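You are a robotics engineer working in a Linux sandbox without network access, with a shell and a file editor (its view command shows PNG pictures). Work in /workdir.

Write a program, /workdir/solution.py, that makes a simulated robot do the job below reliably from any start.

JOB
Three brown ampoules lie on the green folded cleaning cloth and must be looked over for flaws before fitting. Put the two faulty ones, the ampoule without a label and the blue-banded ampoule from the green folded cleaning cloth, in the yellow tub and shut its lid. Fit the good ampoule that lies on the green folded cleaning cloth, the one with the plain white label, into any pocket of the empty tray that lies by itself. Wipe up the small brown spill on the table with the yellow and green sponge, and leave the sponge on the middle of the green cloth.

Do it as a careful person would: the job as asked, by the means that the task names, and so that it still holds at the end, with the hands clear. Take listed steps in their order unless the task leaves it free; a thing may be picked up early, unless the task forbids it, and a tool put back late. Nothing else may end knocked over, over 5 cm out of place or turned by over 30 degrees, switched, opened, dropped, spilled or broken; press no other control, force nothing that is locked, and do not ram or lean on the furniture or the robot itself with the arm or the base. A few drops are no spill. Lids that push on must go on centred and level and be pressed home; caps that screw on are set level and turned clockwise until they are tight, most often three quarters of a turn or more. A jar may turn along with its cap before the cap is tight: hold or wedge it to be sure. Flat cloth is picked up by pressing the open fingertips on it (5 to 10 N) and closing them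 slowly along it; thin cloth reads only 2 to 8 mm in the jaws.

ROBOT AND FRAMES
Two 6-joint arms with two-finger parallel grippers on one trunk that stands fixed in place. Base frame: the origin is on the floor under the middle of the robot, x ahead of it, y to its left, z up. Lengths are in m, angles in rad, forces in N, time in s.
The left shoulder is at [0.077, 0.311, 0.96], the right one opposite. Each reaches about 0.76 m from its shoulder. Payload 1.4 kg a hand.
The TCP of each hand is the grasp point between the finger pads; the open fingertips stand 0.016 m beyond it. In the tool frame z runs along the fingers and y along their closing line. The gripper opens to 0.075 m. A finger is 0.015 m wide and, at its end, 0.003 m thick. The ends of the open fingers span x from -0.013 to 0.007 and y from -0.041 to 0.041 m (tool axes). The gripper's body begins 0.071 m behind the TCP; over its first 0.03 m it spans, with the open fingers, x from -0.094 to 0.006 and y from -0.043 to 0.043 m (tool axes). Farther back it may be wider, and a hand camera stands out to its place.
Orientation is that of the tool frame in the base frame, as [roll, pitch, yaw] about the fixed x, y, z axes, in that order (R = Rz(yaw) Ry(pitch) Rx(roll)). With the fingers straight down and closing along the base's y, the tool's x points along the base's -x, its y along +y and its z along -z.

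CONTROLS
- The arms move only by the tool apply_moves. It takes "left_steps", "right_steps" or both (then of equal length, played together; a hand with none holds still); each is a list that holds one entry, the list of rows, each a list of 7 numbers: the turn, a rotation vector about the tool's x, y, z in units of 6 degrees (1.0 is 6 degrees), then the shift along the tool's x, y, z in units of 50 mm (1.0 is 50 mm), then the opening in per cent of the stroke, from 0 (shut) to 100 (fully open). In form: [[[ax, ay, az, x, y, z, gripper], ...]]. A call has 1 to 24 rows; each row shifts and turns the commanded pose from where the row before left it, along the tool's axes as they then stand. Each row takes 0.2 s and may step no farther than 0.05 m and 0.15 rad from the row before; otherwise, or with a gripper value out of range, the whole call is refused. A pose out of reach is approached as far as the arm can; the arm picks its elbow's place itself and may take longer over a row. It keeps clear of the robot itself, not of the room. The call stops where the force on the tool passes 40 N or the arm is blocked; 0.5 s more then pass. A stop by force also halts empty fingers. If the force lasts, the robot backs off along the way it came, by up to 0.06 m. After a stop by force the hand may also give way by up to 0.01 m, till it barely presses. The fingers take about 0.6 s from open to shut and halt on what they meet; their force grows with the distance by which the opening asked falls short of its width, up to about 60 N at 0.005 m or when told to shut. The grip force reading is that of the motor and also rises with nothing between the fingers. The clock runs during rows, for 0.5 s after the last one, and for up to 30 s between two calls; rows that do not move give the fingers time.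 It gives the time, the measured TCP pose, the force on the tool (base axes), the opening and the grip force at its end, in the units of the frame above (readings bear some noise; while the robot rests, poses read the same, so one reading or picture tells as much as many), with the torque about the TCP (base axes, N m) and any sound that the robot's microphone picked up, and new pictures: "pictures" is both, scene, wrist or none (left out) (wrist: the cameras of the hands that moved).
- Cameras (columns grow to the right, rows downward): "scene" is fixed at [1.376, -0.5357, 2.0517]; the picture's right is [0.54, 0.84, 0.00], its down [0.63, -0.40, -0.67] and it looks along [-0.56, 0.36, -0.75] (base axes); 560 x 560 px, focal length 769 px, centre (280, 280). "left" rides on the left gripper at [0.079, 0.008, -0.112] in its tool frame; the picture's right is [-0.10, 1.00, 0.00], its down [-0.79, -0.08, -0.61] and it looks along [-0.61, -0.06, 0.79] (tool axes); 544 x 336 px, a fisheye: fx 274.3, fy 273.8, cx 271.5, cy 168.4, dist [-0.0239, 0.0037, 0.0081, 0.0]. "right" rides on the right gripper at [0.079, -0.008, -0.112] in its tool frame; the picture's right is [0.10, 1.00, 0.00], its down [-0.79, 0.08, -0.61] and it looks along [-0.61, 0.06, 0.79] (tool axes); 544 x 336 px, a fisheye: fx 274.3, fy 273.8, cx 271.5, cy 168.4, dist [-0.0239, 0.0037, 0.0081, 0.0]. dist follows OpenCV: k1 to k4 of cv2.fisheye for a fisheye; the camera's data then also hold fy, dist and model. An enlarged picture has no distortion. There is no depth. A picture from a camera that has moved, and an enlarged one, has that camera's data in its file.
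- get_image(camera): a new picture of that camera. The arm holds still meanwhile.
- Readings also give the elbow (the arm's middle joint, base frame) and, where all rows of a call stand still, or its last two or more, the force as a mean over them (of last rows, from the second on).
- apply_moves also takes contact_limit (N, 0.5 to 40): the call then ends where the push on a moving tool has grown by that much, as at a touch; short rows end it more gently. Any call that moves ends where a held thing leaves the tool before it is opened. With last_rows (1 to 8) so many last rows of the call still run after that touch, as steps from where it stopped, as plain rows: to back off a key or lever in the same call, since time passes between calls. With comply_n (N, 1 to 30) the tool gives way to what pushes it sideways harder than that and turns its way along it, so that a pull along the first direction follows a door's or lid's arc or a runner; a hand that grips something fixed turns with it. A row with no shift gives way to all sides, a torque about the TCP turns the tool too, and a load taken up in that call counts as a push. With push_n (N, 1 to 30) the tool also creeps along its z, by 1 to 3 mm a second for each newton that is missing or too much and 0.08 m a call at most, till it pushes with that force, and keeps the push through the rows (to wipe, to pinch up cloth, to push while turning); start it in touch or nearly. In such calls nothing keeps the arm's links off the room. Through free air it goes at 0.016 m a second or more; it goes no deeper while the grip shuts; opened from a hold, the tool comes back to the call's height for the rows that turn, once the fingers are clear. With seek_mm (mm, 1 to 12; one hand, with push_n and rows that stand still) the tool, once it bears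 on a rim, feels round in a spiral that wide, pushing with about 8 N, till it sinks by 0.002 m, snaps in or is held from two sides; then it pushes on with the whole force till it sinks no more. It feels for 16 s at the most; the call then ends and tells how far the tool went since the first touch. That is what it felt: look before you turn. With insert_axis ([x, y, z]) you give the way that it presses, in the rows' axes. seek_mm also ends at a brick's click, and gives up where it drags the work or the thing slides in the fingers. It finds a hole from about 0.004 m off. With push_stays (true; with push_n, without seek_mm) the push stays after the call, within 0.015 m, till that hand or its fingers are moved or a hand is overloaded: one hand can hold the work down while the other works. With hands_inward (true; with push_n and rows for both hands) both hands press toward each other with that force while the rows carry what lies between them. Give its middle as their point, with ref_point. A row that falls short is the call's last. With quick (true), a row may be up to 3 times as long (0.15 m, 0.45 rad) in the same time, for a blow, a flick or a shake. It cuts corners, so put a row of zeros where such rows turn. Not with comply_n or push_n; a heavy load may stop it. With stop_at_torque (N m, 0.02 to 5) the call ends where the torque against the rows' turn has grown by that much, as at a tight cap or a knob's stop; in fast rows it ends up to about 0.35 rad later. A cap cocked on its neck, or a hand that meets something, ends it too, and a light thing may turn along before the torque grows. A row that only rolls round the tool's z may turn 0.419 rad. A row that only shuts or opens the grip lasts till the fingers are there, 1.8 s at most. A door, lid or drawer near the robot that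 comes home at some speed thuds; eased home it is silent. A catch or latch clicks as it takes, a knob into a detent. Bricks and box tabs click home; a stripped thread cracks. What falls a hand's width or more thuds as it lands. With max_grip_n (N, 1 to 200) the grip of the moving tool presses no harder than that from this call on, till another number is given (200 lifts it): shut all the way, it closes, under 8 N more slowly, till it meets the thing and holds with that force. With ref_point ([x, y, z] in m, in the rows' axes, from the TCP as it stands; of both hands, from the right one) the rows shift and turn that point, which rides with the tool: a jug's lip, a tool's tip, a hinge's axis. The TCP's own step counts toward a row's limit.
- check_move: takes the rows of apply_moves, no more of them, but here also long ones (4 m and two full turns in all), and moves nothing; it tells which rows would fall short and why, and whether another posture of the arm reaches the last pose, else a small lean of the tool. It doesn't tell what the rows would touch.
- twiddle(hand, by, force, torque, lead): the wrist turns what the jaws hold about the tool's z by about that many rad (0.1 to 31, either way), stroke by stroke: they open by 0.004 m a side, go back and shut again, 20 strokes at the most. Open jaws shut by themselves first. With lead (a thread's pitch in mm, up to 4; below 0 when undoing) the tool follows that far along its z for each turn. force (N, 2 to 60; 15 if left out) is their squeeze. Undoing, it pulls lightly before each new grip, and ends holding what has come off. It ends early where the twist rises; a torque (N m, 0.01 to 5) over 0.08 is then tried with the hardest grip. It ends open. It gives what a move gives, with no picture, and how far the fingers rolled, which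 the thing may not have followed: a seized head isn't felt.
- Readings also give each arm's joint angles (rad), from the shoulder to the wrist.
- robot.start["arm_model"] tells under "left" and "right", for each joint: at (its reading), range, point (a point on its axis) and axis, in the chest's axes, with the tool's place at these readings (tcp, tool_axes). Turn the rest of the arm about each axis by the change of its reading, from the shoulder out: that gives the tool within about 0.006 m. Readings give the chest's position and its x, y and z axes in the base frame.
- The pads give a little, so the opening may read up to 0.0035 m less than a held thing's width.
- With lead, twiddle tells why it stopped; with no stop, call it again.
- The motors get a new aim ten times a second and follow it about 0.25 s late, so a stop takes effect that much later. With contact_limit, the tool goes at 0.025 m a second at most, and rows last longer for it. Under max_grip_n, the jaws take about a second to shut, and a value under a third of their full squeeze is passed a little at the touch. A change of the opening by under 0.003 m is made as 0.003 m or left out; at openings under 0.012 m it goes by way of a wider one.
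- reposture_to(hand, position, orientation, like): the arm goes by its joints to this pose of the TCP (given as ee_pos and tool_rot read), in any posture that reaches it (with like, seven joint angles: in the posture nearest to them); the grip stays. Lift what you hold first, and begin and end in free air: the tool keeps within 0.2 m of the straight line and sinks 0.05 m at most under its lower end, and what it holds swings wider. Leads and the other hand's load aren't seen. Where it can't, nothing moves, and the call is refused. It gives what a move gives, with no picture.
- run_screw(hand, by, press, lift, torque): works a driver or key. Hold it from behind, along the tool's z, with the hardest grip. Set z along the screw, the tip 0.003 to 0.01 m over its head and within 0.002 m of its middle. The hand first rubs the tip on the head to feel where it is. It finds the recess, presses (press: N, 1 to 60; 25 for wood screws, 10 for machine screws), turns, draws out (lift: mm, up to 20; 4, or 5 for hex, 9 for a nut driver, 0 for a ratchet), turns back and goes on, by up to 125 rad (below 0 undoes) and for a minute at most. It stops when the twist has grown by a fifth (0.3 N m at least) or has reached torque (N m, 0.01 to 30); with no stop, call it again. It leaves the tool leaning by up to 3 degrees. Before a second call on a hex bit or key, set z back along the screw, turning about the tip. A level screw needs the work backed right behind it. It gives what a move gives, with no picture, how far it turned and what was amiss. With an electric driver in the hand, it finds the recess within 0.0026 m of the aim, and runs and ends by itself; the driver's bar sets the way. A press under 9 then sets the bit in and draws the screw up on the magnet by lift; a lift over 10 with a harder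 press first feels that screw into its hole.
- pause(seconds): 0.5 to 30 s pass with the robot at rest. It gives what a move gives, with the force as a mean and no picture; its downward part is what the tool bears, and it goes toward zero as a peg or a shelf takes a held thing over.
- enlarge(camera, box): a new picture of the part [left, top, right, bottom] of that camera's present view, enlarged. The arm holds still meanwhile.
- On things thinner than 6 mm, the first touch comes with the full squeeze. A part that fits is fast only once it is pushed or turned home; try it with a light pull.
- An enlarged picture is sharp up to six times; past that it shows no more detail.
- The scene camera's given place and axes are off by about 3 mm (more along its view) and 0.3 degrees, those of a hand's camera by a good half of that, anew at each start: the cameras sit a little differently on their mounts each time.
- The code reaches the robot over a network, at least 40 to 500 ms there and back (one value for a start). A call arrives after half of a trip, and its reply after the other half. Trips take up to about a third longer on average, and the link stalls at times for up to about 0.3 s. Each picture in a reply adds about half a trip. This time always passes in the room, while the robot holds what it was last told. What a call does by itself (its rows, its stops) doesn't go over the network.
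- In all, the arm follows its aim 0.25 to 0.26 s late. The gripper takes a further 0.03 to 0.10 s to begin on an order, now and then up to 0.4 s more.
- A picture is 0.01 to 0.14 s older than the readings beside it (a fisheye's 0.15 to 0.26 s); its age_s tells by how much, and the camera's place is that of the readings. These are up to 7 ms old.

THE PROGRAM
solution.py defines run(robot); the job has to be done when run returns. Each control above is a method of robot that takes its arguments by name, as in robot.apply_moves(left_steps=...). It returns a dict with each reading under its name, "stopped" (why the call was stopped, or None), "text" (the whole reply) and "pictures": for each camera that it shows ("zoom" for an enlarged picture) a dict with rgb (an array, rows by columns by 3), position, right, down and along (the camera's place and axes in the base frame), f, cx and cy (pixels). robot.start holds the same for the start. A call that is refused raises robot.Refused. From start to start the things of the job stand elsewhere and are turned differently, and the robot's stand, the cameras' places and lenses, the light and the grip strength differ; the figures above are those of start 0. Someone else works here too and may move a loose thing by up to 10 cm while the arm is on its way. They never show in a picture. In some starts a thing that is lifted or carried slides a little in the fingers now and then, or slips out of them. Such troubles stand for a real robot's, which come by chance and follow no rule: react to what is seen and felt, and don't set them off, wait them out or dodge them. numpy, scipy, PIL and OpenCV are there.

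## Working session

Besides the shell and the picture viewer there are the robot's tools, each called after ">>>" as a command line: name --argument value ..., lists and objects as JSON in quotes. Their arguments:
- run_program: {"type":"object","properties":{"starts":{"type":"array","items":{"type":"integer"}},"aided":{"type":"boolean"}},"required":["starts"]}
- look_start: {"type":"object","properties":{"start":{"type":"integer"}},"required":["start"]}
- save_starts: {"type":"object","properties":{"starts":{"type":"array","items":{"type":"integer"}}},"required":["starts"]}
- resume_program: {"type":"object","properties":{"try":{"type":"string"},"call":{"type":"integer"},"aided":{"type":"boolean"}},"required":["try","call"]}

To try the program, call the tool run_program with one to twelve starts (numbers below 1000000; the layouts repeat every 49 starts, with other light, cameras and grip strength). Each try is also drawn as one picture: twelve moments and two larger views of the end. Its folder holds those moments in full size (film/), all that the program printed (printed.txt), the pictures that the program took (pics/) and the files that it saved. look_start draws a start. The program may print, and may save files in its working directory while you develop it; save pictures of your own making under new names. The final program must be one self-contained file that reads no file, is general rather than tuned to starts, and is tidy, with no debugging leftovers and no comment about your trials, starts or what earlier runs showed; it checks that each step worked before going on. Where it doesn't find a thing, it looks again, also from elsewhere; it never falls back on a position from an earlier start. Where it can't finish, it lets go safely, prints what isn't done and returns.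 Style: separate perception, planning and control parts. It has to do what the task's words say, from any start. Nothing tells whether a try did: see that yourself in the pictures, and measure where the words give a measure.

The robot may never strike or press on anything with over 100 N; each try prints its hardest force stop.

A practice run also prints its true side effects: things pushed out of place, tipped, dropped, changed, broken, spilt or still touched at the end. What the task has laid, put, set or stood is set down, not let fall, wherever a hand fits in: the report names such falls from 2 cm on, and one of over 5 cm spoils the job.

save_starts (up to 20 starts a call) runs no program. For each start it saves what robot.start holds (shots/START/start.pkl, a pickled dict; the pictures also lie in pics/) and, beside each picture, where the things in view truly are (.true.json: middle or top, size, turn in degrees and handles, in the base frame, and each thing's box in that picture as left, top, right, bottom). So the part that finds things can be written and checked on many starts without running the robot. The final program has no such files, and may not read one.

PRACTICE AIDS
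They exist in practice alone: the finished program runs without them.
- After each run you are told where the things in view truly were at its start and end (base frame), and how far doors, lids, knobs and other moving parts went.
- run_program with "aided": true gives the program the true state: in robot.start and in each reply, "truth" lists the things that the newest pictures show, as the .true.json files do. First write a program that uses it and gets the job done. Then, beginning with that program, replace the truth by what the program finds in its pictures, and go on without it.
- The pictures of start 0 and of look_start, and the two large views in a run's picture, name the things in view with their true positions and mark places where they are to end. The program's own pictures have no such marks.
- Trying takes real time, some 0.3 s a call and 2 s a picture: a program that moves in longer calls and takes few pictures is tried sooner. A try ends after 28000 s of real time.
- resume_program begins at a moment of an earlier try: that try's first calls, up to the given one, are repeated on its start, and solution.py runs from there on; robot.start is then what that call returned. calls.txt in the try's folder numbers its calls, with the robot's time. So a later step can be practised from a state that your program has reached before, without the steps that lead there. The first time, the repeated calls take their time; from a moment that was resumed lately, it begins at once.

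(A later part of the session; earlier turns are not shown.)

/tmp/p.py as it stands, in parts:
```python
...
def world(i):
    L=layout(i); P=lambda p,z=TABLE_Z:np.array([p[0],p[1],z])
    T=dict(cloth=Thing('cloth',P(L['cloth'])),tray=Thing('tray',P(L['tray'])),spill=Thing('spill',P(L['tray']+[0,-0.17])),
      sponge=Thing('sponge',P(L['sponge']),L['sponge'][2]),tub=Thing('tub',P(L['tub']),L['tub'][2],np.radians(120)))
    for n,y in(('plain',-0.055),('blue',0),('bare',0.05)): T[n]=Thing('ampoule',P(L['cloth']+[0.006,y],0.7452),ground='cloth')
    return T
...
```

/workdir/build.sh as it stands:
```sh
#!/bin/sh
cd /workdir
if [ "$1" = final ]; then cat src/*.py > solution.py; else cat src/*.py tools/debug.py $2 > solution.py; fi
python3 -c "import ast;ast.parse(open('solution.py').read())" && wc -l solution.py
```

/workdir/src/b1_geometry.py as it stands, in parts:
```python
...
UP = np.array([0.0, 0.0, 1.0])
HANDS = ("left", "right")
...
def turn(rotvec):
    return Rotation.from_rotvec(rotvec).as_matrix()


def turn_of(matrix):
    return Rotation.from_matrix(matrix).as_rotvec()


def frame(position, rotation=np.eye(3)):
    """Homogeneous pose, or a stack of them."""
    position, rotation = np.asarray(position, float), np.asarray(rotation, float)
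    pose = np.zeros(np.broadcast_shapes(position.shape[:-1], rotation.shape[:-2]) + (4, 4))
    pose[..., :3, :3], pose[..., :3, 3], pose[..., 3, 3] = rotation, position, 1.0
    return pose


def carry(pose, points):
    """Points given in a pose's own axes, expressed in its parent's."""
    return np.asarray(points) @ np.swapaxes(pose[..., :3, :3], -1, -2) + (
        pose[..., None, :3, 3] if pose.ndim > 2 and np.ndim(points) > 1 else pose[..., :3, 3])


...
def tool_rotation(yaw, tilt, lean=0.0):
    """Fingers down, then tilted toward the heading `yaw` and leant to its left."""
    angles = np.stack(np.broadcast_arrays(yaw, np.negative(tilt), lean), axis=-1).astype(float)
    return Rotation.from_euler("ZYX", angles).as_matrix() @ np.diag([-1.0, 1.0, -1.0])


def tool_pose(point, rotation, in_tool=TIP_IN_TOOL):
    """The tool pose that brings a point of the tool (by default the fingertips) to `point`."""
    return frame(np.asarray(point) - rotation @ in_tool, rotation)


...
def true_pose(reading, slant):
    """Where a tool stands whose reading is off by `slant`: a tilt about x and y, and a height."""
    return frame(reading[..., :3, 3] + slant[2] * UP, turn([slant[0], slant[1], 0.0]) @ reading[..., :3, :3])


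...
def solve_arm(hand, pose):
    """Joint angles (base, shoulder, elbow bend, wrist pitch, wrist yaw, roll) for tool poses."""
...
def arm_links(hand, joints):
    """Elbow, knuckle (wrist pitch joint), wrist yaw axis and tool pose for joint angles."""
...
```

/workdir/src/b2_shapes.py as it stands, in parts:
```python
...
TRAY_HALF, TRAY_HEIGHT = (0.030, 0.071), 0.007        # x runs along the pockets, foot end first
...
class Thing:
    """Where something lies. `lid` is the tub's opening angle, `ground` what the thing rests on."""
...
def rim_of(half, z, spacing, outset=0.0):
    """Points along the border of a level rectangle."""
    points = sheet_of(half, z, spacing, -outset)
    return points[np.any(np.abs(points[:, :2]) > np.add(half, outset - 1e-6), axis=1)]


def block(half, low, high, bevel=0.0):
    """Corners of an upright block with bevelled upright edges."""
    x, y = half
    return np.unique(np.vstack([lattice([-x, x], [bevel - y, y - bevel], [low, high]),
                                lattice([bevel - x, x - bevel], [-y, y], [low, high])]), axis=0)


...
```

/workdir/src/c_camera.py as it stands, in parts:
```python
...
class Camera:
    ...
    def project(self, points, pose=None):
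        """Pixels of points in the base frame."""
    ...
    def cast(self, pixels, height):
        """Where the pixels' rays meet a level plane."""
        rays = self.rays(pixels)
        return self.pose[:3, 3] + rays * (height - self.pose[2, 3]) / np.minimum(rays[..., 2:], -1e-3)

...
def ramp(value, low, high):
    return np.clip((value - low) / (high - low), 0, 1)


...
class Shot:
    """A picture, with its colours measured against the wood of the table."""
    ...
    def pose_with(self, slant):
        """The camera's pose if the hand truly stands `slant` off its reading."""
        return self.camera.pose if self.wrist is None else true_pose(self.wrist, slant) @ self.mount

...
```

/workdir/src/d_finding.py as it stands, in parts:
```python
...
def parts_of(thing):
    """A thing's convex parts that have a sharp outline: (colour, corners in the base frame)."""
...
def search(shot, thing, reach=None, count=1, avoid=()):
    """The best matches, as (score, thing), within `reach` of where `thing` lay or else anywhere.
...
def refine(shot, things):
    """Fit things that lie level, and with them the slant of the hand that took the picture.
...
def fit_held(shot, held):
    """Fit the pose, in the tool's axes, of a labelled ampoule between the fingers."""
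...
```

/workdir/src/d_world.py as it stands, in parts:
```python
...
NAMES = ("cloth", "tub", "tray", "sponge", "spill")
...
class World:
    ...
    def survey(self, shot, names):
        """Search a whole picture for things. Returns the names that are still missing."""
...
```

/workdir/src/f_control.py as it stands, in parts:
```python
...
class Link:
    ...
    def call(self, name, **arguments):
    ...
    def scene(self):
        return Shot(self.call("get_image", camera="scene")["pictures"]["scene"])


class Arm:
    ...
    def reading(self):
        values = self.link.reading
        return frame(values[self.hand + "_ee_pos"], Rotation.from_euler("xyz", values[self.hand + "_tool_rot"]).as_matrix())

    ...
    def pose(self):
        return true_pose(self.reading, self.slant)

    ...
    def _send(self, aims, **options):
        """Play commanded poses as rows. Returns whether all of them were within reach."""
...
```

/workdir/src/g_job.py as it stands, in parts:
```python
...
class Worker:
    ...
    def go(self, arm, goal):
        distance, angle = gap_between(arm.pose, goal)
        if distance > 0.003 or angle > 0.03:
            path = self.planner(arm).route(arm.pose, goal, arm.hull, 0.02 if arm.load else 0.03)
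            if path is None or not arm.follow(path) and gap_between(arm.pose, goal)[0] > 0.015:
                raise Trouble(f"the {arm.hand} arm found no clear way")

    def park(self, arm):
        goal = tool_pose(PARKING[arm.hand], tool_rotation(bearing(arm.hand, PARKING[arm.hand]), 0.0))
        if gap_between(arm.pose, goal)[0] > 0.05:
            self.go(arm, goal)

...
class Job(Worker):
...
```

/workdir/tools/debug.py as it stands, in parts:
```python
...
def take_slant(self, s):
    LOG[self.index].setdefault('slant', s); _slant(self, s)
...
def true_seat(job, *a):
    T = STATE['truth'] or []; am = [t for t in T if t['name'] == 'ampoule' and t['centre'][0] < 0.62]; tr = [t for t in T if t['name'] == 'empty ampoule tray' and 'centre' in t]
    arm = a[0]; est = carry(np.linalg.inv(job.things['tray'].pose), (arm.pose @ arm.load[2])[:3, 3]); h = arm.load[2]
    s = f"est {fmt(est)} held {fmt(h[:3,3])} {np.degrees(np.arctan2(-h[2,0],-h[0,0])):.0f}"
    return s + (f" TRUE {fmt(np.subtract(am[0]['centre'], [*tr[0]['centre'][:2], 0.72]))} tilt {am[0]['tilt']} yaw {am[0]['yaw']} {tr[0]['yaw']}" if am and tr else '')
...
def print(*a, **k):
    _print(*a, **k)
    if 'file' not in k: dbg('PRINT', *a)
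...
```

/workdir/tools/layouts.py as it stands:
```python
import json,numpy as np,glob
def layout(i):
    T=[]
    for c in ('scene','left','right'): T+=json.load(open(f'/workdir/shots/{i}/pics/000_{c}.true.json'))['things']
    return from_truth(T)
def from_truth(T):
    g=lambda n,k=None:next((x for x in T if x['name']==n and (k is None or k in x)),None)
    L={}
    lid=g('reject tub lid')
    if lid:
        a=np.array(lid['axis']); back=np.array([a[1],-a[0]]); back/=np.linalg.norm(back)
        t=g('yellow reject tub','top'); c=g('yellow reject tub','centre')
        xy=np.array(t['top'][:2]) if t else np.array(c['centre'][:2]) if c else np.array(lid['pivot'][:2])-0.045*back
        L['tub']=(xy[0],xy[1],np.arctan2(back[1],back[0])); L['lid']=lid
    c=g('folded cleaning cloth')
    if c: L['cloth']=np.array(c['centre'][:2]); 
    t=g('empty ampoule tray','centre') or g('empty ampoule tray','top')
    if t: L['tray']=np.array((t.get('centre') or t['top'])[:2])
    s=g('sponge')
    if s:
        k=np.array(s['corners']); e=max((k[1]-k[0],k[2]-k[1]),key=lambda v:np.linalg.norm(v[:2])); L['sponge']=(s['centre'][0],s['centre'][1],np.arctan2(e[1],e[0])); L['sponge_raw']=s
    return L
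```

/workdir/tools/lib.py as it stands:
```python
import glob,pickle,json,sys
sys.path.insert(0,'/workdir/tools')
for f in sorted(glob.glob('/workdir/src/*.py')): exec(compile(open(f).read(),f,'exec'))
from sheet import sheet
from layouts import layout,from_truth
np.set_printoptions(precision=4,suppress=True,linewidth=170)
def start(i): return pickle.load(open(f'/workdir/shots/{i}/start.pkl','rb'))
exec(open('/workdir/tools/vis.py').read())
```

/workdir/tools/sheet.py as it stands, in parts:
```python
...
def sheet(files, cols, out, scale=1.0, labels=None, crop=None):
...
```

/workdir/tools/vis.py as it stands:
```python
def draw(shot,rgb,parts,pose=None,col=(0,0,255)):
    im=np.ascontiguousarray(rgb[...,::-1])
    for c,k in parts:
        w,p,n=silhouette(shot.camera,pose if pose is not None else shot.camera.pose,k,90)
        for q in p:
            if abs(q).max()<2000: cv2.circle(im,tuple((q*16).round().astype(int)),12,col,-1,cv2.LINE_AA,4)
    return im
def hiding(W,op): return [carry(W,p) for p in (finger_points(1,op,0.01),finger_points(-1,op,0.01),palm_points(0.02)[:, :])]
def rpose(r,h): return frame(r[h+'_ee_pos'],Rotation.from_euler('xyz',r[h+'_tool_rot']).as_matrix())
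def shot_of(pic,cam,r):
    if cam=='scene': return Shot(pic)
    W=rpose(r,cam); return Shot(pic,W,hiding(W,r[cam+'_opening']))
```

```bash
cd /workdir && cat > tools/runlog.py <<'E'
def thing_of(v):
    if isinstance(v,tuple) and len(v)==6 and isinstance(v[0],str) and v[0]=='Thing': return Thing(*v[1:])
    if isinstance(v,dict): return {k:thing_of(x) for k,x in v.items()}
    if isinstance(v,(list,tuple)): return type(v)(thing_of(x) for x in v)
    return v
def runlog(pat):
    f=sorted(glob.glob(f'/workdir/runs/{pat}*/log.pkl'))[-1]
    L=thing_of(pickle.load(open(f,'rb')))
    for e in L:
        e['pic']['rgb']=cv2.imdecode(e['pic']['rgb'],1)
    return L
def shot_at(e):
    s=Shot(e['pic'],e['wrist'],e['hiding'])
    if 'slant' in e and e['wrist'] is not None: s.take_slant(e['slant'])
    return s
def bgr(e): return np.ascontiguousarray(e['pic']['rgb'][...,::-1])
E
grep -q runlog tools/lib.py || echo "exec(open('/workdir/tools/runlog.py').read())" >> tools/lib.py
cat tools/sheet.py
cat > tools/show.py <<'E'
import sys; exec(open('/workdir/tools/lib.py').read())
L=runlog(sys.argv[1]); idx=eval(sys.argv[2]); cols=int(sys.argv[3]) if len(sys.argv)>3 else 3; sc=float(sys.argv[4]) if len(sys.argv)>4 else 1
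ims=[]
for i in idx:
    e=L[i]; im=bgr(e)
    if len(sys.argv)>5:
        s=shot_at(e)
        for things,(fitted,q,sl) in e.get('fits',[]):
            im=draw(s,im[...,::-1],[p for t in fitted for p in parts_of(t)],s.pose_with(sl))
    ims.append(im)
sheet(ims,cols,'/tmp/v.png',sc,[f"#{i} {L[i]['tag']}" for i in idx])
E
python3 tools/show.py 016 "[21,23,118,119,42,43]" 3 1
```

```text
import cv2, numpy as np, sys
def sheet(files, cols, out, scale=1.0, labels=None, crop=None):
    ims=[]
    for i,f in enumerate(files):
        im=cv2.imread(f) if isinstance(f,str) else f
        if crop: im=im[crop[1]:crop[3],crop[0]:crop[2]]
        if scale!=1: im=cv2.resize(im,None,fx=scale,fy=scale,interpolation=cv2.INTER_CUBIC if scale>1 else cv2.INTER_AREA)
        im=im.copy()
        if labels: cv2.putText(im,str(labels[i]),(4,18),cv2.FONT_HERSHEY_SIMPLEX,0.6,(0,0,255),2)
        ims.append(im)
    h=max(i.shape[0] for i in ims); w=max(i.shape[1] for i in ims)
    rows=(len(ims)+cols-1)//cols
    S=np.zeros((rows*h,cols*w,3),np.uint8)
    for i,im in enumerate(ims):
        r,c=divmod(i,cols); S[r*h:r*h+im.shape[0],c*w:c*w+im.shape[1]]=im
    cv2.imwrite(out,S)
```

View /tmp/v.png

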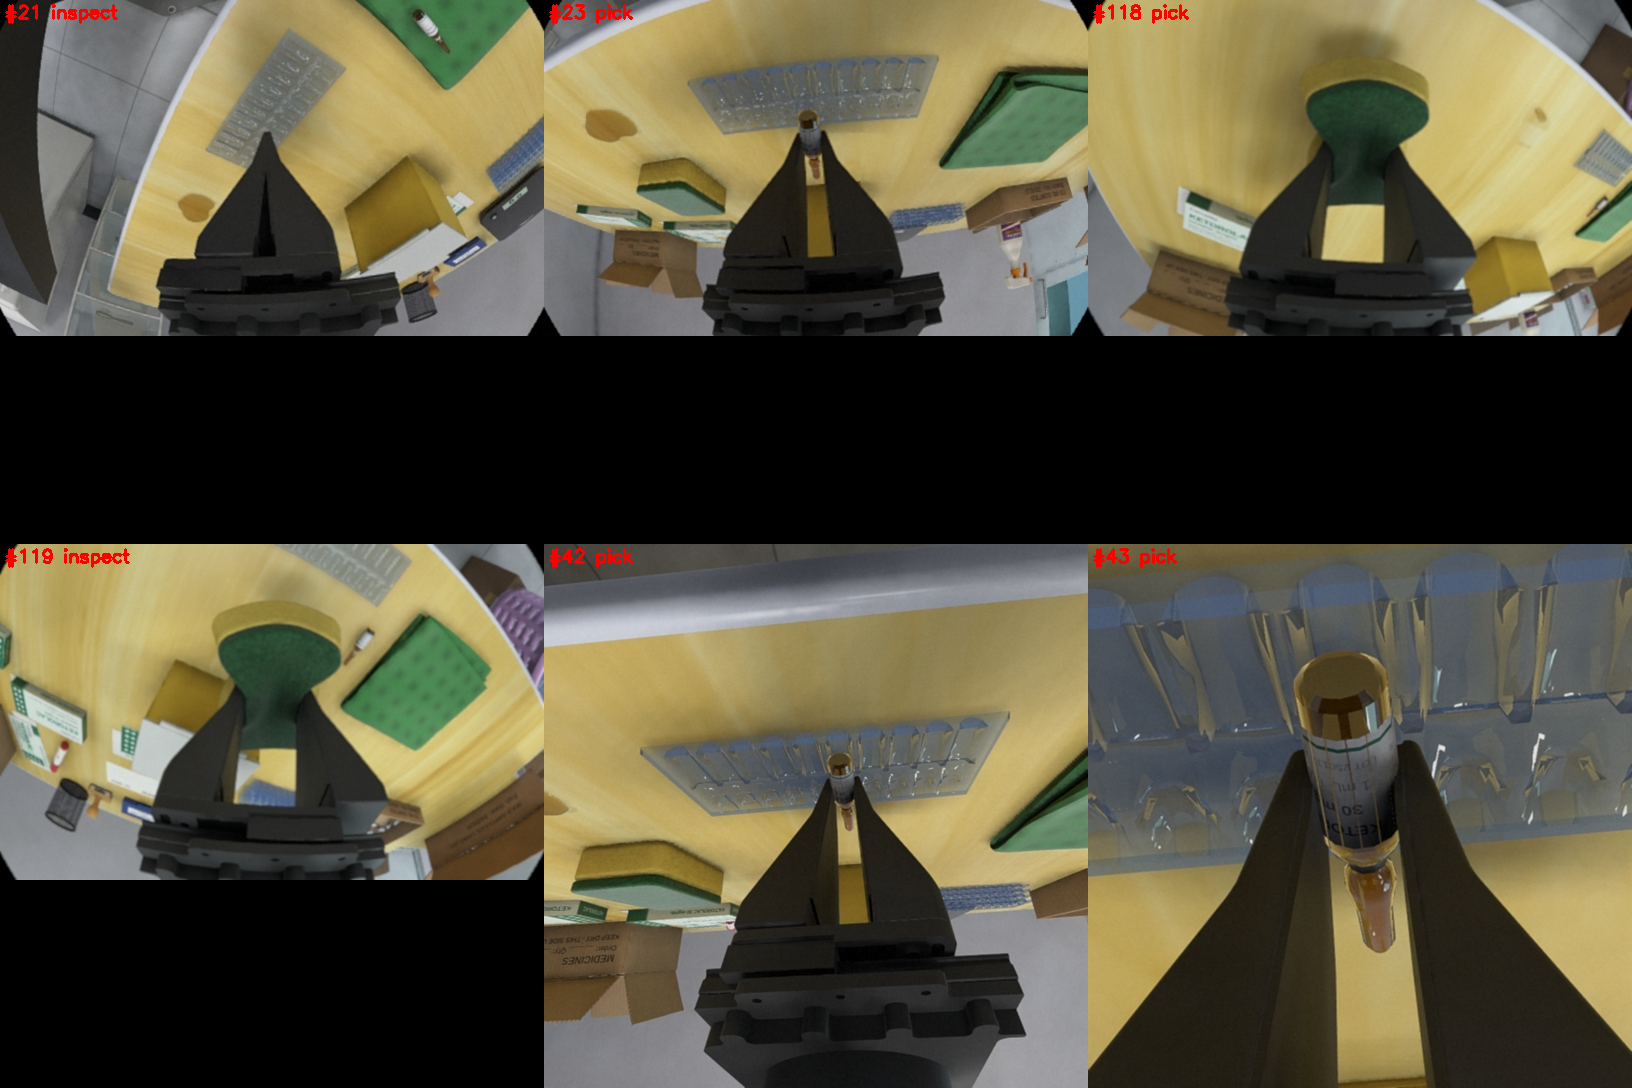

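```bash
cd /workdir && cat > /tmp/a.py <<'E'
exec(open('/workdir/tools/lib.py').read())
L=runlog('016')
ims=[]
for i in (24,42):
    e=L[i]; s=shot_at(e); things,(fitted,q,sl)=e['fits'][-1]
    t=fitted[0]; pose=s.pose_with(sl); print(t,sl,e['slant'],q, pose[:3,3], e['pic']['f'])
    K=4; im=cv2.resize(bgr(e),None,fx=K,fy=K,interpolation=cv2.INTER_CUBIC)
    for z,col in ((0,(0,0,255)),(0.007,(0,255,0))):
        for p in s.camera.project(carry(t.pose,rim_of(TRAY_HALF,z,0.004)),pose):
            cv2.circle(im,tuple(((p+0.5)*K).round().astype(int)),2,col,-1)
    p=s.camera.project(carry(t.pose,rim_of(TRAY_HALF,0,0.004)),pose)
    x0,y0=((p.min(0)-12)*K).astype(int); x1,y1=((p.max(0)+12)*K).astype(int)
    ims.append(im[y0:y1,x0:x1])
cv2.imwrite('/tmp/v.png',np.vstack([cv2.copyMakeBorder(i,0,0,0,max(j.shape[1] for j in ims)-i.shape[1],0) for i in ims]))
E
python3 /tmp/a.py
```

```text
Thing(kind='tray', position=array([ 0.3412, -0.05  ,  0.72  ]), yaw=np.float64(-0.015104200831010522), lid=np.float64(2.0943951023931953), ground='table') [ 0.043 -0.023 -0.008] [ 0.0314 -0.0249 -0.0068] [np.float64(0.9142857142857143)] [ 0.2021 -0.0397  0.8229] 330.2
Thing(kind='tray', position=array([ 0.3347, -0.0504,  0.72  ]), yaw=np.float64(0.008411241354431977), lid=np.float64(2.0943951023931953), ground='table') [ 0.0373 -0.0194 -0.0077] [ 0.0346 -0.018  -0.0078] [np.float64(0.8762886597938144)] [ 0.2035 -0.0353  0.7973] 311.1
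```

View /tmp/v.png

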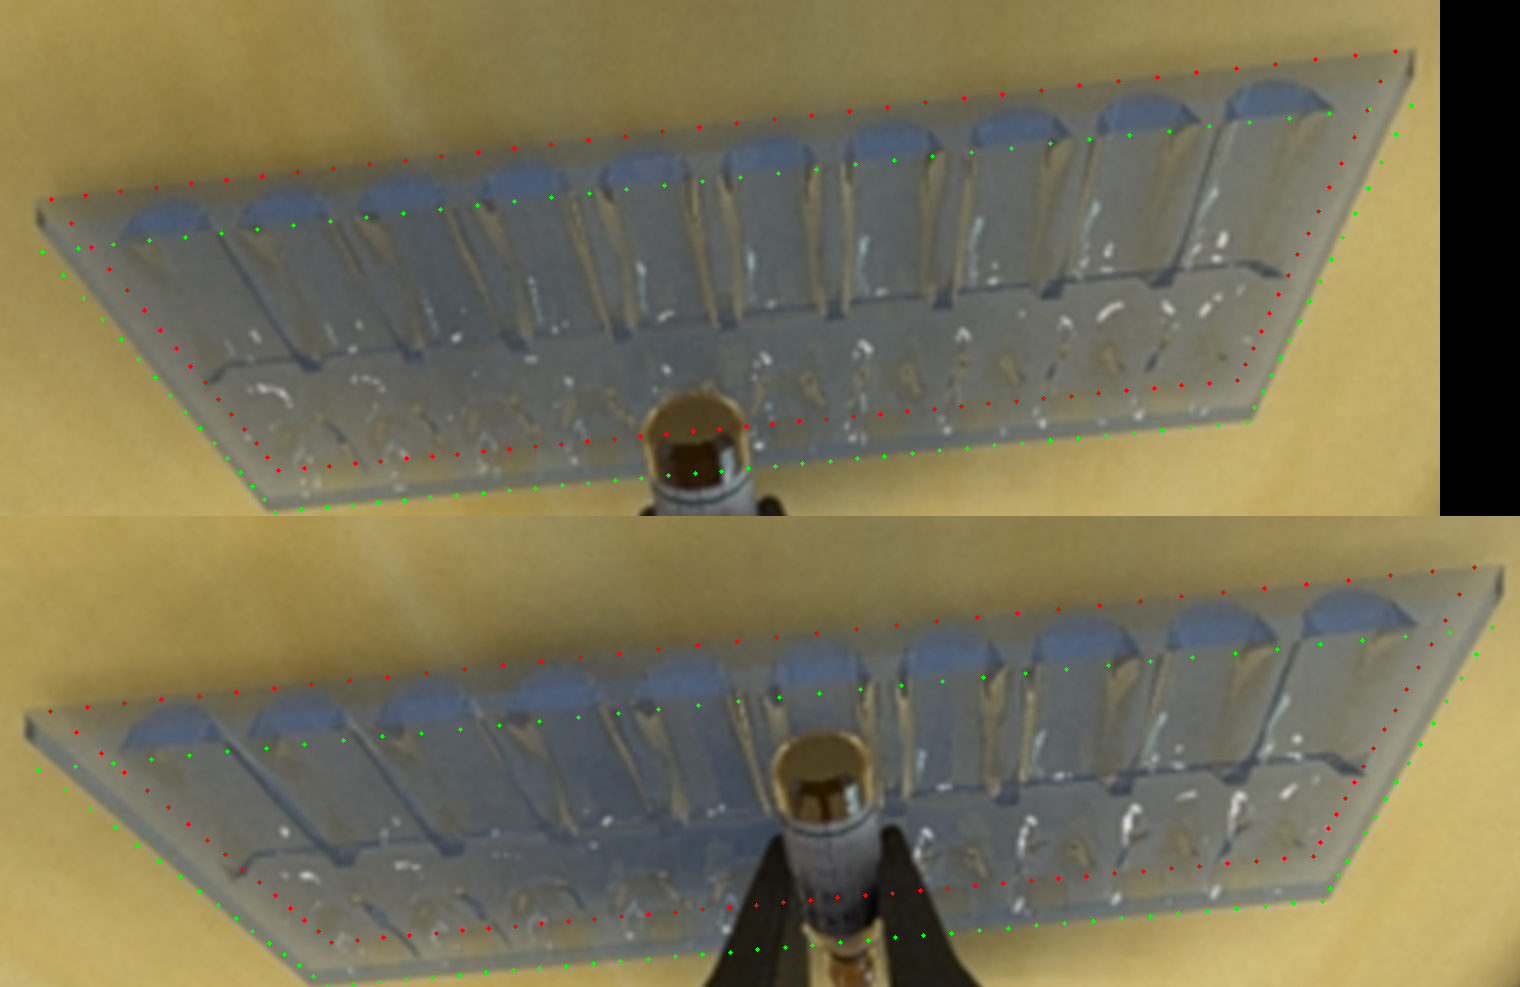

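```bash
cd /workdir && ls runs; cat > /tmp/a.py <<'E'
exec(open('/workdir/tools/lib.py').read())
L=runlog('016')
_p=parts_of
def truth(e):
    T=e['truth']; am=[t for t in T if t['name']=='ampoule'][0]; tr=[t for t in T if t['name']=='empty ampoule tray' and 'centre' in t][0]
    R=turn(np.radians(tr['yaw']+90)*UP)
    return (np.subtract(am['centre'],[*tr['centre'][:2],0.72]))@R
held0=frame([-0.0023,-0.0012,0.0094],turn([0,np.radians(-14),0])@np.diag([-1.,1,-1]))
idx=list(range(24,46,2))+list(range(49,66,2))
S={i:shot_at(L[i]) for i in idx}; H={}
for i in idx:
    z=shot_at(L[i+1]); H[i]=fit_held(z,held0)
print([ (H[i][0][:3,3]*1000).round(1).tolist() for i in idx[:4]], H[24][0], [round(H[i][1],2) for i in idx])
for lo,hi,half in ((0,0.007,TRAY_HALF),(0.004,0.007,TRAY_HALF),(0.0045,0.007,TRAY_HALF),(0.005,0.007,TRAY_HALF),(0.0055,0.007,TRAY_HALF)):
    def parts_of(t):
        return [("pale",carry(t.pose,block(half,lo,hi)))]
    E=[];Q=[]
    for i in idx:
        s=S[i]; t=L[i]['fits'][-1][1][0][0]
        (t,),(q,),sl=refine(s,[t])
        est=carry(np.linalg.inv(t.pose),(true_pose(s.wrist,sl)@H[i][0])[:3,3])
        E.append(truth(L[i+1])-est); Q.append([q,*sl])
    E=np.array(E)*1000
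    print(lo,hi,E.mean(0),E.std(0),np.mean(Q,0))
E
python3 /tmp/a.py
```

```text
004_start39
005_start12
006_start2
007_start12
008_start12
008_start5
009_start12
010_start13
011_start39
012_start39
013_start13
013_start23
013_start39
014_start13
014_start39
015_start27
015_start32
016_start39
[[-2.2, -1.6, 9.6], [-2.5, -1.2, 9.8], [-2.6, -1.2, 9.9], [-2.1, -1.2, 9.5]] [[-0.9718  0.     -0.2358 -0.0022]
 [ 0.      1.      0.     -0.0016]
 [ 0.2358  0.     -0.9718  0.0096]
 [ 0.      0.      0.      1.    ]] [np.float64(0.81), np.float64(0.85), np.float64(0.85), np.float64(0.75), np.float64(0.73), np.float64(0.76), np.float64(0.74), np.float64(0.71), np.float64(0.6), np.float64(0.66), np.float64(0.68), np.float64(0.8), np.float64(0.79), np.float64(0.78), np.float64(0.7), np.float64(0.63), np.float64(0.61), np.float64(0.63), np.float64(0.63), np.float64(0.61)]
0 0.007 [ 7.7635 -0.6942 -2.6341] [0.4052 0.5657 0.4128] [ 0.8808  0.0424 -0.0196 -0.0078]
0.004 0.007 [ 4.1567 -0.3618 -2.6637] [0.4601 0.327  0.3621] [ 0.9945  0.0471  0.0312 -0.0075]
0.0045 0.007 [ 3.6951 -0.4085 -2.6154] [0.4504 0.326  0.3618] [ 0.9834  0.0466  0.0363 -0.0075]
0.005 0.007 [ 3.228  -0.4194 -2.5569] [0.4687 0.3306 0.3663] [ 0.9945  0.0464  0.0413 -0.0075]
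0.0055 0.007 [ 2.7343 -0.4089 -2.4863] [0.4954 0.3282 0.3661] [ 0.9869  0.0464  0.0465 -0.0075]
```

```bash
cd /workdir && sed -n 1,12p runs/016_start39/calls.txt | cut -c1-200; cat > /tmp/x.py <<'E'

def run(robot):
    job = Job(robot); rng = np.random.default_rng(1); rec = []
    for arm in job.arms.values(): job.park(arm)
    arm = job.arms['left']; job.world.survey(job.link.scene(), NAMES)
    base = tool_pose([0.35, -0.03, 0.775], tool_rotation(0.0, np.radians(28)))
    job.go(arm, base)
    def J(p): return solve_arm('left', p)
    def note(tag): rec.append((tag, J(arm.aim), J(arm.reading), arm.link.reading['left_joint angles'], arm.link.reading['time_s']))
    note('start')
    # single-joint staircases
    for j in range(5):
        step = [0.002, 0.004, 0.004, 0.004, 0.004][j]
        for s in [1] * 6 + [-1] * 11 + [1] * 5:
            q = J(arm.aim); q[j] += s * step
            arm._send([arm_links('left', q)[3]]); note(f'j{j}')
    arm.link.call('pause', seconds=3); note('pause')
    # body probes
    out = []
    for hand in HANDS:
        a = job.arms[hand]
        for y in (-0.1, -0.03, 0.05):
            for tilt in (10, 20, 30, 40):
                res = []
                for x in (0.26, 0.28, 0.30, 0.32, 0.34, 0.36, 0.38):
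                    g = tool_pose([x, y, 0.728], tool_rotation(0.0, np.radians(tilt)))
                    st = np.linalg.inv(a.aim) @ g
                    row = [*(np.degrees(turn_of(st[:3, :3])) / 6), *(st[:3, 3] / 0.05), 50]
                    r = robot.check_move(**{hand + '_steps': [[[float(v) for v in row]]]})
                    out.append((hand, x, y, tilt, r['text']))
    pickle.dump((rec, out), open('fine.pkl', 'wb'))
E
./build.sh dev /tmp/x.py
```

```text
1 0.1 s get_image
2 5.7 s apply_moves
3 9.4 s apply_moves
4 9.6 s get_image
5 12.6 s apply_moves
6 13.8 s pause
7 14.0 s get_image
8 17.0 s apply_moves
9 20.5 s apply_moves
10 21.7 s pause
11 21.9 s get_image
12 23.4 s pause
1751 solution.py
```

>>> run_program --starts '[39]'

```text
start 39: the program ran to its end; ended at 149 s after 283 calls; force stops 0; side effects: sponge was laid on the spill, not wiped over it; picture: runs/017_start39/film.png
truly, at the start (base frame, m): unlabelled ampoule middle [0.396, 0.22, 0.745], turned -90.0 degrees; blue-banded ampoule middle [0.396, 0.17, 0.745], turned -90.0 degrees; reject tub lid middle [0.477, -0.046, 0.856], turned to 120.2 degrees (shut 0.0, open 125.0); ampoule middle [0.396, 0.115, 0.745], turned -90.0 degrees; empty ampoule tray top [0.34, -0.03, 0.721], turned -90.0 degrees; sponge middle [0.455, -0.184, 0.736]; folded cleaning cloth middle [0.39, 0.17, 0.73], turned -90.0 degrees; empty ampoule tray middle [0.34, -0.03, 0.723], turned -90.0 degrees; yellow reject tub middle [0.548, -0.047, 0.767], turned 89.0 degrees
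truly, at the end (base frame, m): unlabelled ampoule middle [0.396, 0.22, 0.745], turned -90.0 degrees; yellow reject tub top [0.547, -0.047, 0.723], turned 89.0 degrees; blue-banded ampoule middle [0.396, 0.17, 0.745], turned -90.0 degrees; reject tub lid middle [0.477, -0.046, 0.856], turned to 120.2 degrees (shut 0.0, open 125.0); ampoule middle [0.396, 0.115, 0.745], turned -90.0 degrees; empty ampoule tray top [0.34, -0.03, 0.721], turned -90.0 degrees; sponge middle [0.455, -0.184, 0.736]; folded cleaning cloth middle [0.39, 0.17, 0.73], turned -90.0 degrees; empty ampoule tray middle [0.34, -0.03, 0.723], turned -90.0 degrees; yellow reject tub middle [0.548, -0.047, 0.767], turned 89.0 degrees; carton side panel middle [0.653, -0.073, 0.721], turned to 86.0 degrees (shut 86.0, open 0.0); carton front panel middle [0.678, -0.071, 0.722], turned to 86.0 degrees (shut 86.0, open 0.0); carton end flap middle [0.689, 0.013, 0.721], turned to 90.0 degrees (shut 0.0, open 92.0); flat medicine carton middle [0.695, -0.07, 0.72], turned -86.0 degrees; empty ampoule tray middle [0.685, 0.14, 0.744], turned -93.0 degrees; empty ampoule tray middle [0.685, 0.14, 0.737], turned -93.0 degrees
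truly, parts that move: reject tub lid turns from 0 (shut) to 125 (open) degrees: 120.2 at the start, 120.2 to 120.2 on the way, 120.2 at the end; long carton flap turns from 0 (shut) to 170 (open) degrees: 128 at the start, 128 to 128 on the way, 128 at the end; short carton flap turns from 0 (shut) to 170 (open) degrees: 3.9 at the start, 3.9 to 3.9 on the way, 3.9 at the end; carton side panel turns from 86 (shut) to 0 (open) degrees: 1.2 at the start, 1.2 to 86 on the way, 86 at the end; carton end flap turns from 0 (shut) to 92 (open) degrees: 90 at the start, 90 to 90 on the way, 90 at the end; carton front panel turns from 86 (shut) to 0 (open) degrees: 1.2 at the start, 1.2 to 86 on the way, 86 at the end; carton end flap turns from 0 (shut) to 92 (open) degrees: 0 at the start, 0 to 0 on the way, 0 at the end; carton end flap turns from 0 (shut) to 92 (open) degrees: 90 at the start, 90 to 90 on the way, 90 at the end
```

```bash
cd /workdir && cat > /tmp/a.py <<'E'
import pickle,numpy as np,re
np.set_printoptions(precision=1,suppress=True,linewidth=170)
rec,out=pickle.load(open('runs/017_start39/fine.pkl','rb'))
a0,q0=rec[0][1],rec[0][2]; print('slack0',(a0-q0)*1000, rec[0][3])
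for j in range(5):
    R=[r for r in rec if r[0]==f'j{j}']
    print('j',j,'aim',np.array([(r[1]-q0)[j]*1000 for r in R])); print('    q  ',np.array([(r[2]-q0)[j]*1000 for r in R])); print('   others after',(R[-1][2]-q0)*1000, 'dt',R[1][4]-R[0][4])
print((rec[-1][2]-rec[-2][2])*1000)
print(out[0][4]); print(out[6][4])
for i in range(0,len(out),7):
    print(out[i][0],out[i][2],out[i][3],[ (re.search(r'short by ([\d.]+)',o[4]).group(1)+('b' if 'body' in o[4] else '')) if 'short by' in o[4] else '-' for o in out[i:i+7]])
E
python3 /tmp/a.py
```

```text
slack0 [  1.7  16.8   9.3 -16.    7.1   1.4] [0.941, 0.646, 0.0, 1.765, 0.431, 1.958, 0.881]
j 0 aim [ 3.7  5.7  7.7  9.7 11.7 13.7 11.7  9.7  7.7  5.7  3.7  1.7 -0.3 -2.3 -4.3 -6.3 -8.3 -6.3 -4.3 -2.3 -0.3  1.7]
    q   [ 1.8  3.6  5.4  7.2 11.9 11.9 10.7 10.4  8.1  8.8  7.6  7.   6.5  4.2  4.2  0.1 -2.8 -2.1 -2.1  0.6  0.6  3. ]
   others after [  3.   10.1   4.4 -10.6   0.4   2.2] dt 0.9000000000000021
j 1 aim [20.8 24.8 28.8 32.8 36.8 40.8 36.8 32.8 28.8 24.8 20.8 16.8 12.8  8.8  4.8  0.8 -3.2  0.8  4.8  8.8 12.8 16.8]
    q   [ 9.9 18.9 20.3 22.6 23.6 30.  28.5 27.9 28.8 29.8 27.6 27.6 27.5 26.7 23.2 15.1 14.6 10.9 11.  11.7 11.8 11.7]
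   others after [  2.2  11.7  17.7 -21.    2.6   3.4] dt 0.8999999999999986
j 2 aim [ 13.3  17.3  21.3  25.3  29.3  33.3  29.3  25.3  21.3  17.3  13.3   9.3   5.3   1.3  -2.7  -6.7 -10.7  -6.7  -2.7   1.3   5.3   9.3]
    q   [20.1 21.9 25.6 28.4 30.5 41.5 38.  32.6 32.  22.4 13.5  9.2  5.5  1.7 -3.  -7.6 -7.2 -6.3 -3.6 -1.5  0.4  5.1]
   others after [  2.6  11.8   5.1 -18.2   4.2   2.9] dt 0.9000000000000057
j 3 aim [-12.  -8.  -4.   0.   4.   8.   4.   0.  -4.  -8. -12. -16. -20. -24. -28. -32. -36. -32. -28. -24. -20. -16.]
    q   [-14.4  -5.7  -7.6  -4.7   3.2  -0.7   1.6   1.    0.5   0.9 -10.4  -9.9 -11.2 -19.4 -19.2 -30.5 -31.1 -31.8 -24.5 -25.2 -23.3 -22.6]
   others after [  3.5  13.6   8.2 -22.6   4.5   3.6] dt 0.9000000000000057
j 4 aim [ 11.1  15.1  19.1  23.1  27.1  31.1  27.1  23.1  19.1  15.1  11.1   7.1   3.1  -0.9  -4.9  -8.9 -12.9  -8.9  -4.9  -0.9   3.1   7.1]
    q   [ 4.5 10.1  9.4 12.1 16.9 16.9 17.3 17.4 17.3 17.3 13.  13.2  8.5  8.5 -2.9 -2.9 -6.8 -6.9 -6.9 -6.9 -1.6  1.5]
   others after [  1.1  13.8  11.4 -13.2   1.5   0.2] dt 0.8999999999999915
[ 0.3  0.8 -1.9  1.  -0.1  0.3]
left hand would fall short: row 1 (row 1: the arm would meet the robot's body; short by 0.063 m and 0.175 rad; no clear posture reaches the last pose from here; it does with the tool turned by [0.0, 0.262, 0.0] rad about the base axes)
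every row is in reach
left -0.1 10 ['0.063b', '0.031b', '-', '-', '-', '-', '-']
left -0.1 20 ['0.077b', '0.054b', '0.022b', '-', '-', '-', '-']
left -0.1 30 ['0.084b', '0.066b', '0.044b', '0.008b', '-', '-', '-']
left -0.1 40 ['0.09b', '0.073b', '0.055b', '0.028b', '-', '-', '-']
left -0.03 10 ['0.049b', '0.021b', '-', '-', '-', '-', '-']
left -0.03 20 ['0.06b', '0.039b', '0.014b', '-', '-', '-', '-']
left -0.03 30 ['0.068b', '0.048b', '0.029b', '0.005b', '-', '-', '-']
left -0.03 40 ['0.072b', '0.054b', '0.036b', '0.015b', '-', '-', '-']
left 0.05 10 ['0.064b', '0.03b', '-', '-', '-', '-', '-']
left 0.05 20 ['0.078b', '0.055b', '0.023b', '-', '-', '-', '-']
left 0.05 30 ['0.086b', '0.067b', '0.045b', '0.009b', '-', '-', '-']
left 0.05 40 ['0.091b', '0.075b', '0.056b', '0.029b', '-', '-', '-']
right -0.1 10 ['0.095', '0.088', '0.078', '0.067', '0.065', '0.056', '0.046']
right -0.1 20 ['0.083', '0.1', '0.092', '0.085', '0.076', '0.064', '0.063']
right -0.1 30 ['0.099b', '0.099b', '0.101', '0.098', '0.09', '0.084', '0.074']
right -0.1 40 ['0.122b', '0.122b', '0.122b', '0.12b', '0.111b', '0.097', '0.091']
right -0.03 10 ['0.16', '0.153', '0.147', '0.137', '0.134', '0.129', '0.118']
right -0.03 20 ['0.166', '0.165', '0.158', '0.153', '0.145', '0.137', '0.135']
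right -0.03 30 ['0.134', '0.158', '0.166', '0.163', '0.158', '0.153', '0.144']
right -0.03 40 ['0.138b', '0.138b', '0.147', '0.164', '0.166', '0.163', '0.159']
right 0.05 10 ['0.233', '0.226', '0.22', '0.214', '0.216', '0.214', '0.208']
right 0.05 20 ['0.237', '0.233', '0.229', '0.225', '0.22', '0.218', '0.218']
right 0.05 30 ['0.222', '0.235', '0.233', '0.231', '0.228', '0.226', '0.221']
right 0.05 40 ['0.215', '0.216', '0.229', '0.233', '0.234', '0.232', '0.23']
```

```bash
cd /workdir && cat > /tmp/a.py <<'E'
exec(open('/workdir/tools/lib.py').read())
for r in ('013_start13','013_start23','013_start39','014_start13','014_start39'):
    L=pickle.load(open(f'runs/{r}/log.pkl','rb'))
    print(r,[(i,e['tag'],e['cam'][0],int(e['pic']['f'])) for i,e in enumerate(L)][:40])
E
python3 /tmp/a.py | cut -c1-1100
```

```text
013_start13 [(0, 'pre', 'l', 649), (1, 'down', 'l', 1301), (2, 'held', 'l', 1301), (3, 'lift', 'l', 1301), (4, 'tray', 'l', 372), (5, 'over', 'l', 372), (6, 'overz', 'l', 1301), (7, 'after', 'l', 372), (8, 'afterz', 'l', 1279), (9, 's', 's', 6512), (10, 'pre', 'l', 649), (11, 'down', 'l', 1301), (12, 'held', 'l', 1301), (13, 'lift', 'l', 1301), (14, 'tray', 'l', 372), (15, 'over', 'l', 372), (16, 'overz', 'l', 1301), (17, 'after', 'l', 372), (18, 'afterz', 'l', 1279), (19, 's', 's', 6651), (20, 'pre', 'l', 649), (21, 'down', 'l', 1301), (22, 'held', 'l', 1301), (23, 'lift', 'l', 1301), (24, 'tray', 'l', 372), (25, 'over', 'l', 372), (26, 'overz', 'l', 1301), (27, 'after', 'l', 372), (28, 'afterz', 'l', 1279), (29, 's', 's', 6795)]
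013_start23 [(0, 'pre', 'l', 649), (1, 'down', 'l', 1301), (2, 'held', 'l', 1301), (3, 'lift', 'l', 1301), (4, 'tray', 'l', 372), (5, 'over', 'l', 372), (6, 'overz', 'l', 1301), (7, 'after', 'l', 372), (8, 'afterz', 'l', 1279), (9, 's', 's', 9365), (10, 'pre', 'l', 649), (11, 'down', 'l', 1301), (12, 'held', 'l', 1301), (13, 'lift', 'l', 1301), (14, 'tray', 'l', 372), (15, 'over', 'l', 372), (16, 'overz', 'l', 1301), (17, 'after', 'l', 372), (18, 'afterz', 'l', 1279), (19, 's', 's', 9166), (20, 'pre', 'l', 649), (21, 'down', 'l', 1301), (22, 'held', 'l', 1301), (23, 'lift', 'l', 1301), (24, 'tray', 'l', 372), (25, 'over', 'l', 372), (26, 'overz', 'l', 1301), (27, 'after', 'l', 372), (28, 'afterz', 'l', 1279), (29, 's', 's', 8791)]
013_start39 [(0, 'pre', 'l', 649), (1, 'down', 'l', 1301), (2, 'held', 'l', 1301), (3, 'lift', 'l', 1301), (4, 'tray', 'l', 372), (5, 'over', 'l', 372), (6, 'overz', 'l', 1301), (7, 'after', 'l', 372), (8, 'afterz', 'l', 1279), (9, 's', 's', 8616), (10, 'pre', 'l', 649), (11, 'down', 'l', 1301), (12, 'held', 'l', 1301), (13, 'lift', 'l', 1301), (14, 'tray', 'l', 372), (15, 'over', 'l', 372), (16, 'overz', 'l', 1301), (17, 'after', 'l', 372), (18, 'afterz', 'l', 1279), (19, 's', 's', 8616), (20, 'pre', 'l', 649), (21, 'down', 'l', 1301), (22, 'held', 'l', 1301), (23, 'lift', 'l', 1301), (24, 'tray', 'l', 372), (25, 'over', 'l', 372), (26, 'overz', 'l', 1301), (27, 'after', 'l', 372), (28, 'afterz', 'l', 1279), (29, 's', 's', 8447)]
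014_start13 [(0, 'lift', 'l', 1301), (1, 'over', 'l', 372), (2, 'down', 'l', 1301), (3, 's', 's', 6512), (4, 'drag', 'l', 1301), (5, 's', 's', 6512), (6, 'afterz', 'l', 1279), (7, 'lift', 'l', 1301), (8, 'over', 'l', 372), (9, 'down', 'l', 1301), (10, 's', 's', 6651), (11, 'drag', 'l', 1301), (12, 's', 's', 6651), (13, 'afterz', 'l', 1279), (14, 'lift', 'l', 1301), (15, 'over', 'l', 372), (16, 'down', 'l', 1301), (17, 's', 's', 6795), (18, 'drag', 'l', 1301), (19, 's', 's', 6795), (20, 'afterz', 'l', 1279)]
014_start39 [(0, 'lift', 'l', 1301), (1, 'over', 'l', 372), (2, 'down', 'l', 1301), (3, 's', 's', 8616), (4, 'drag', 'l', 1301), (5, 's', 's', 8791), (6, 'afterz', 'l', 1279), (7, 'lift', 'l', 1301), (8, 'over', 'l', 372), (9, 'down', 'l', 1301), (10, 's', 's', 8616), (11, 'drag', 'l', 1301), (12, 's', 's', 8616), (13, 'afterz', 'l', 1279), (14, 'lift', 'l', 1301), (15, 'over', 'l', 372), (16, 'down', 'l', 1301), (17, 's', 's', 8616), (18, 'drag', 'l', 1301), (19, 's', 's', 8616), (20, 'afterz', 'l', 1279)]
```

```bash
cd /workdir && cat > /tmp/a.py <<'E'
exec(open('/workdir/tools/lib.py').read())
L=runlog('016')
ims=[]
for i,c in ((118,(452,118)),(23,(65,125))):
    e=L[i]; s=shot_at(e); x,y=c
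    print(s.camera.cast(np.array([x,y-3.]),0.72), s.tones[y-3,x], s.tones[y+14,x-8], s.tones[y,x-30])
    crop=lambda im: cv2.resize(im[y-45:y+45,x-55:x+55],None,fx=4,fy=4,interpolation=cv2.INTER_CUBIC)
    g=lambda v: cv2.cvtColor((np.clip(v,0,1)*255).astype(np.uint8),cv2.COLOR_GRAY2BGR)
    ims+= [crop(bgr(e)),crop(g(s.colours['tea'])),crop(g(ramp(s.tones[...,0]+0.17*s.tones[...,1],-0.02,0.15)))]
sheet(ims,3,'/tmp/v.png')
E
python3 /tmp/a.py
```

```text
[ 0.3178 -0.2037  0.72  ] [ 0.1827 -0.6348 -0.1351] [ 0.0598 -0.2882  0.1638] [ 0.0935 -0.413   0.1424]
[ 0.3332 -0.2217  0.72  ] [ 0.2729 -0.8272 -0.375 ] [ 0.2182 -0.6788 -0.2853] [ 0.1223 -0.5048  0.0932]
```

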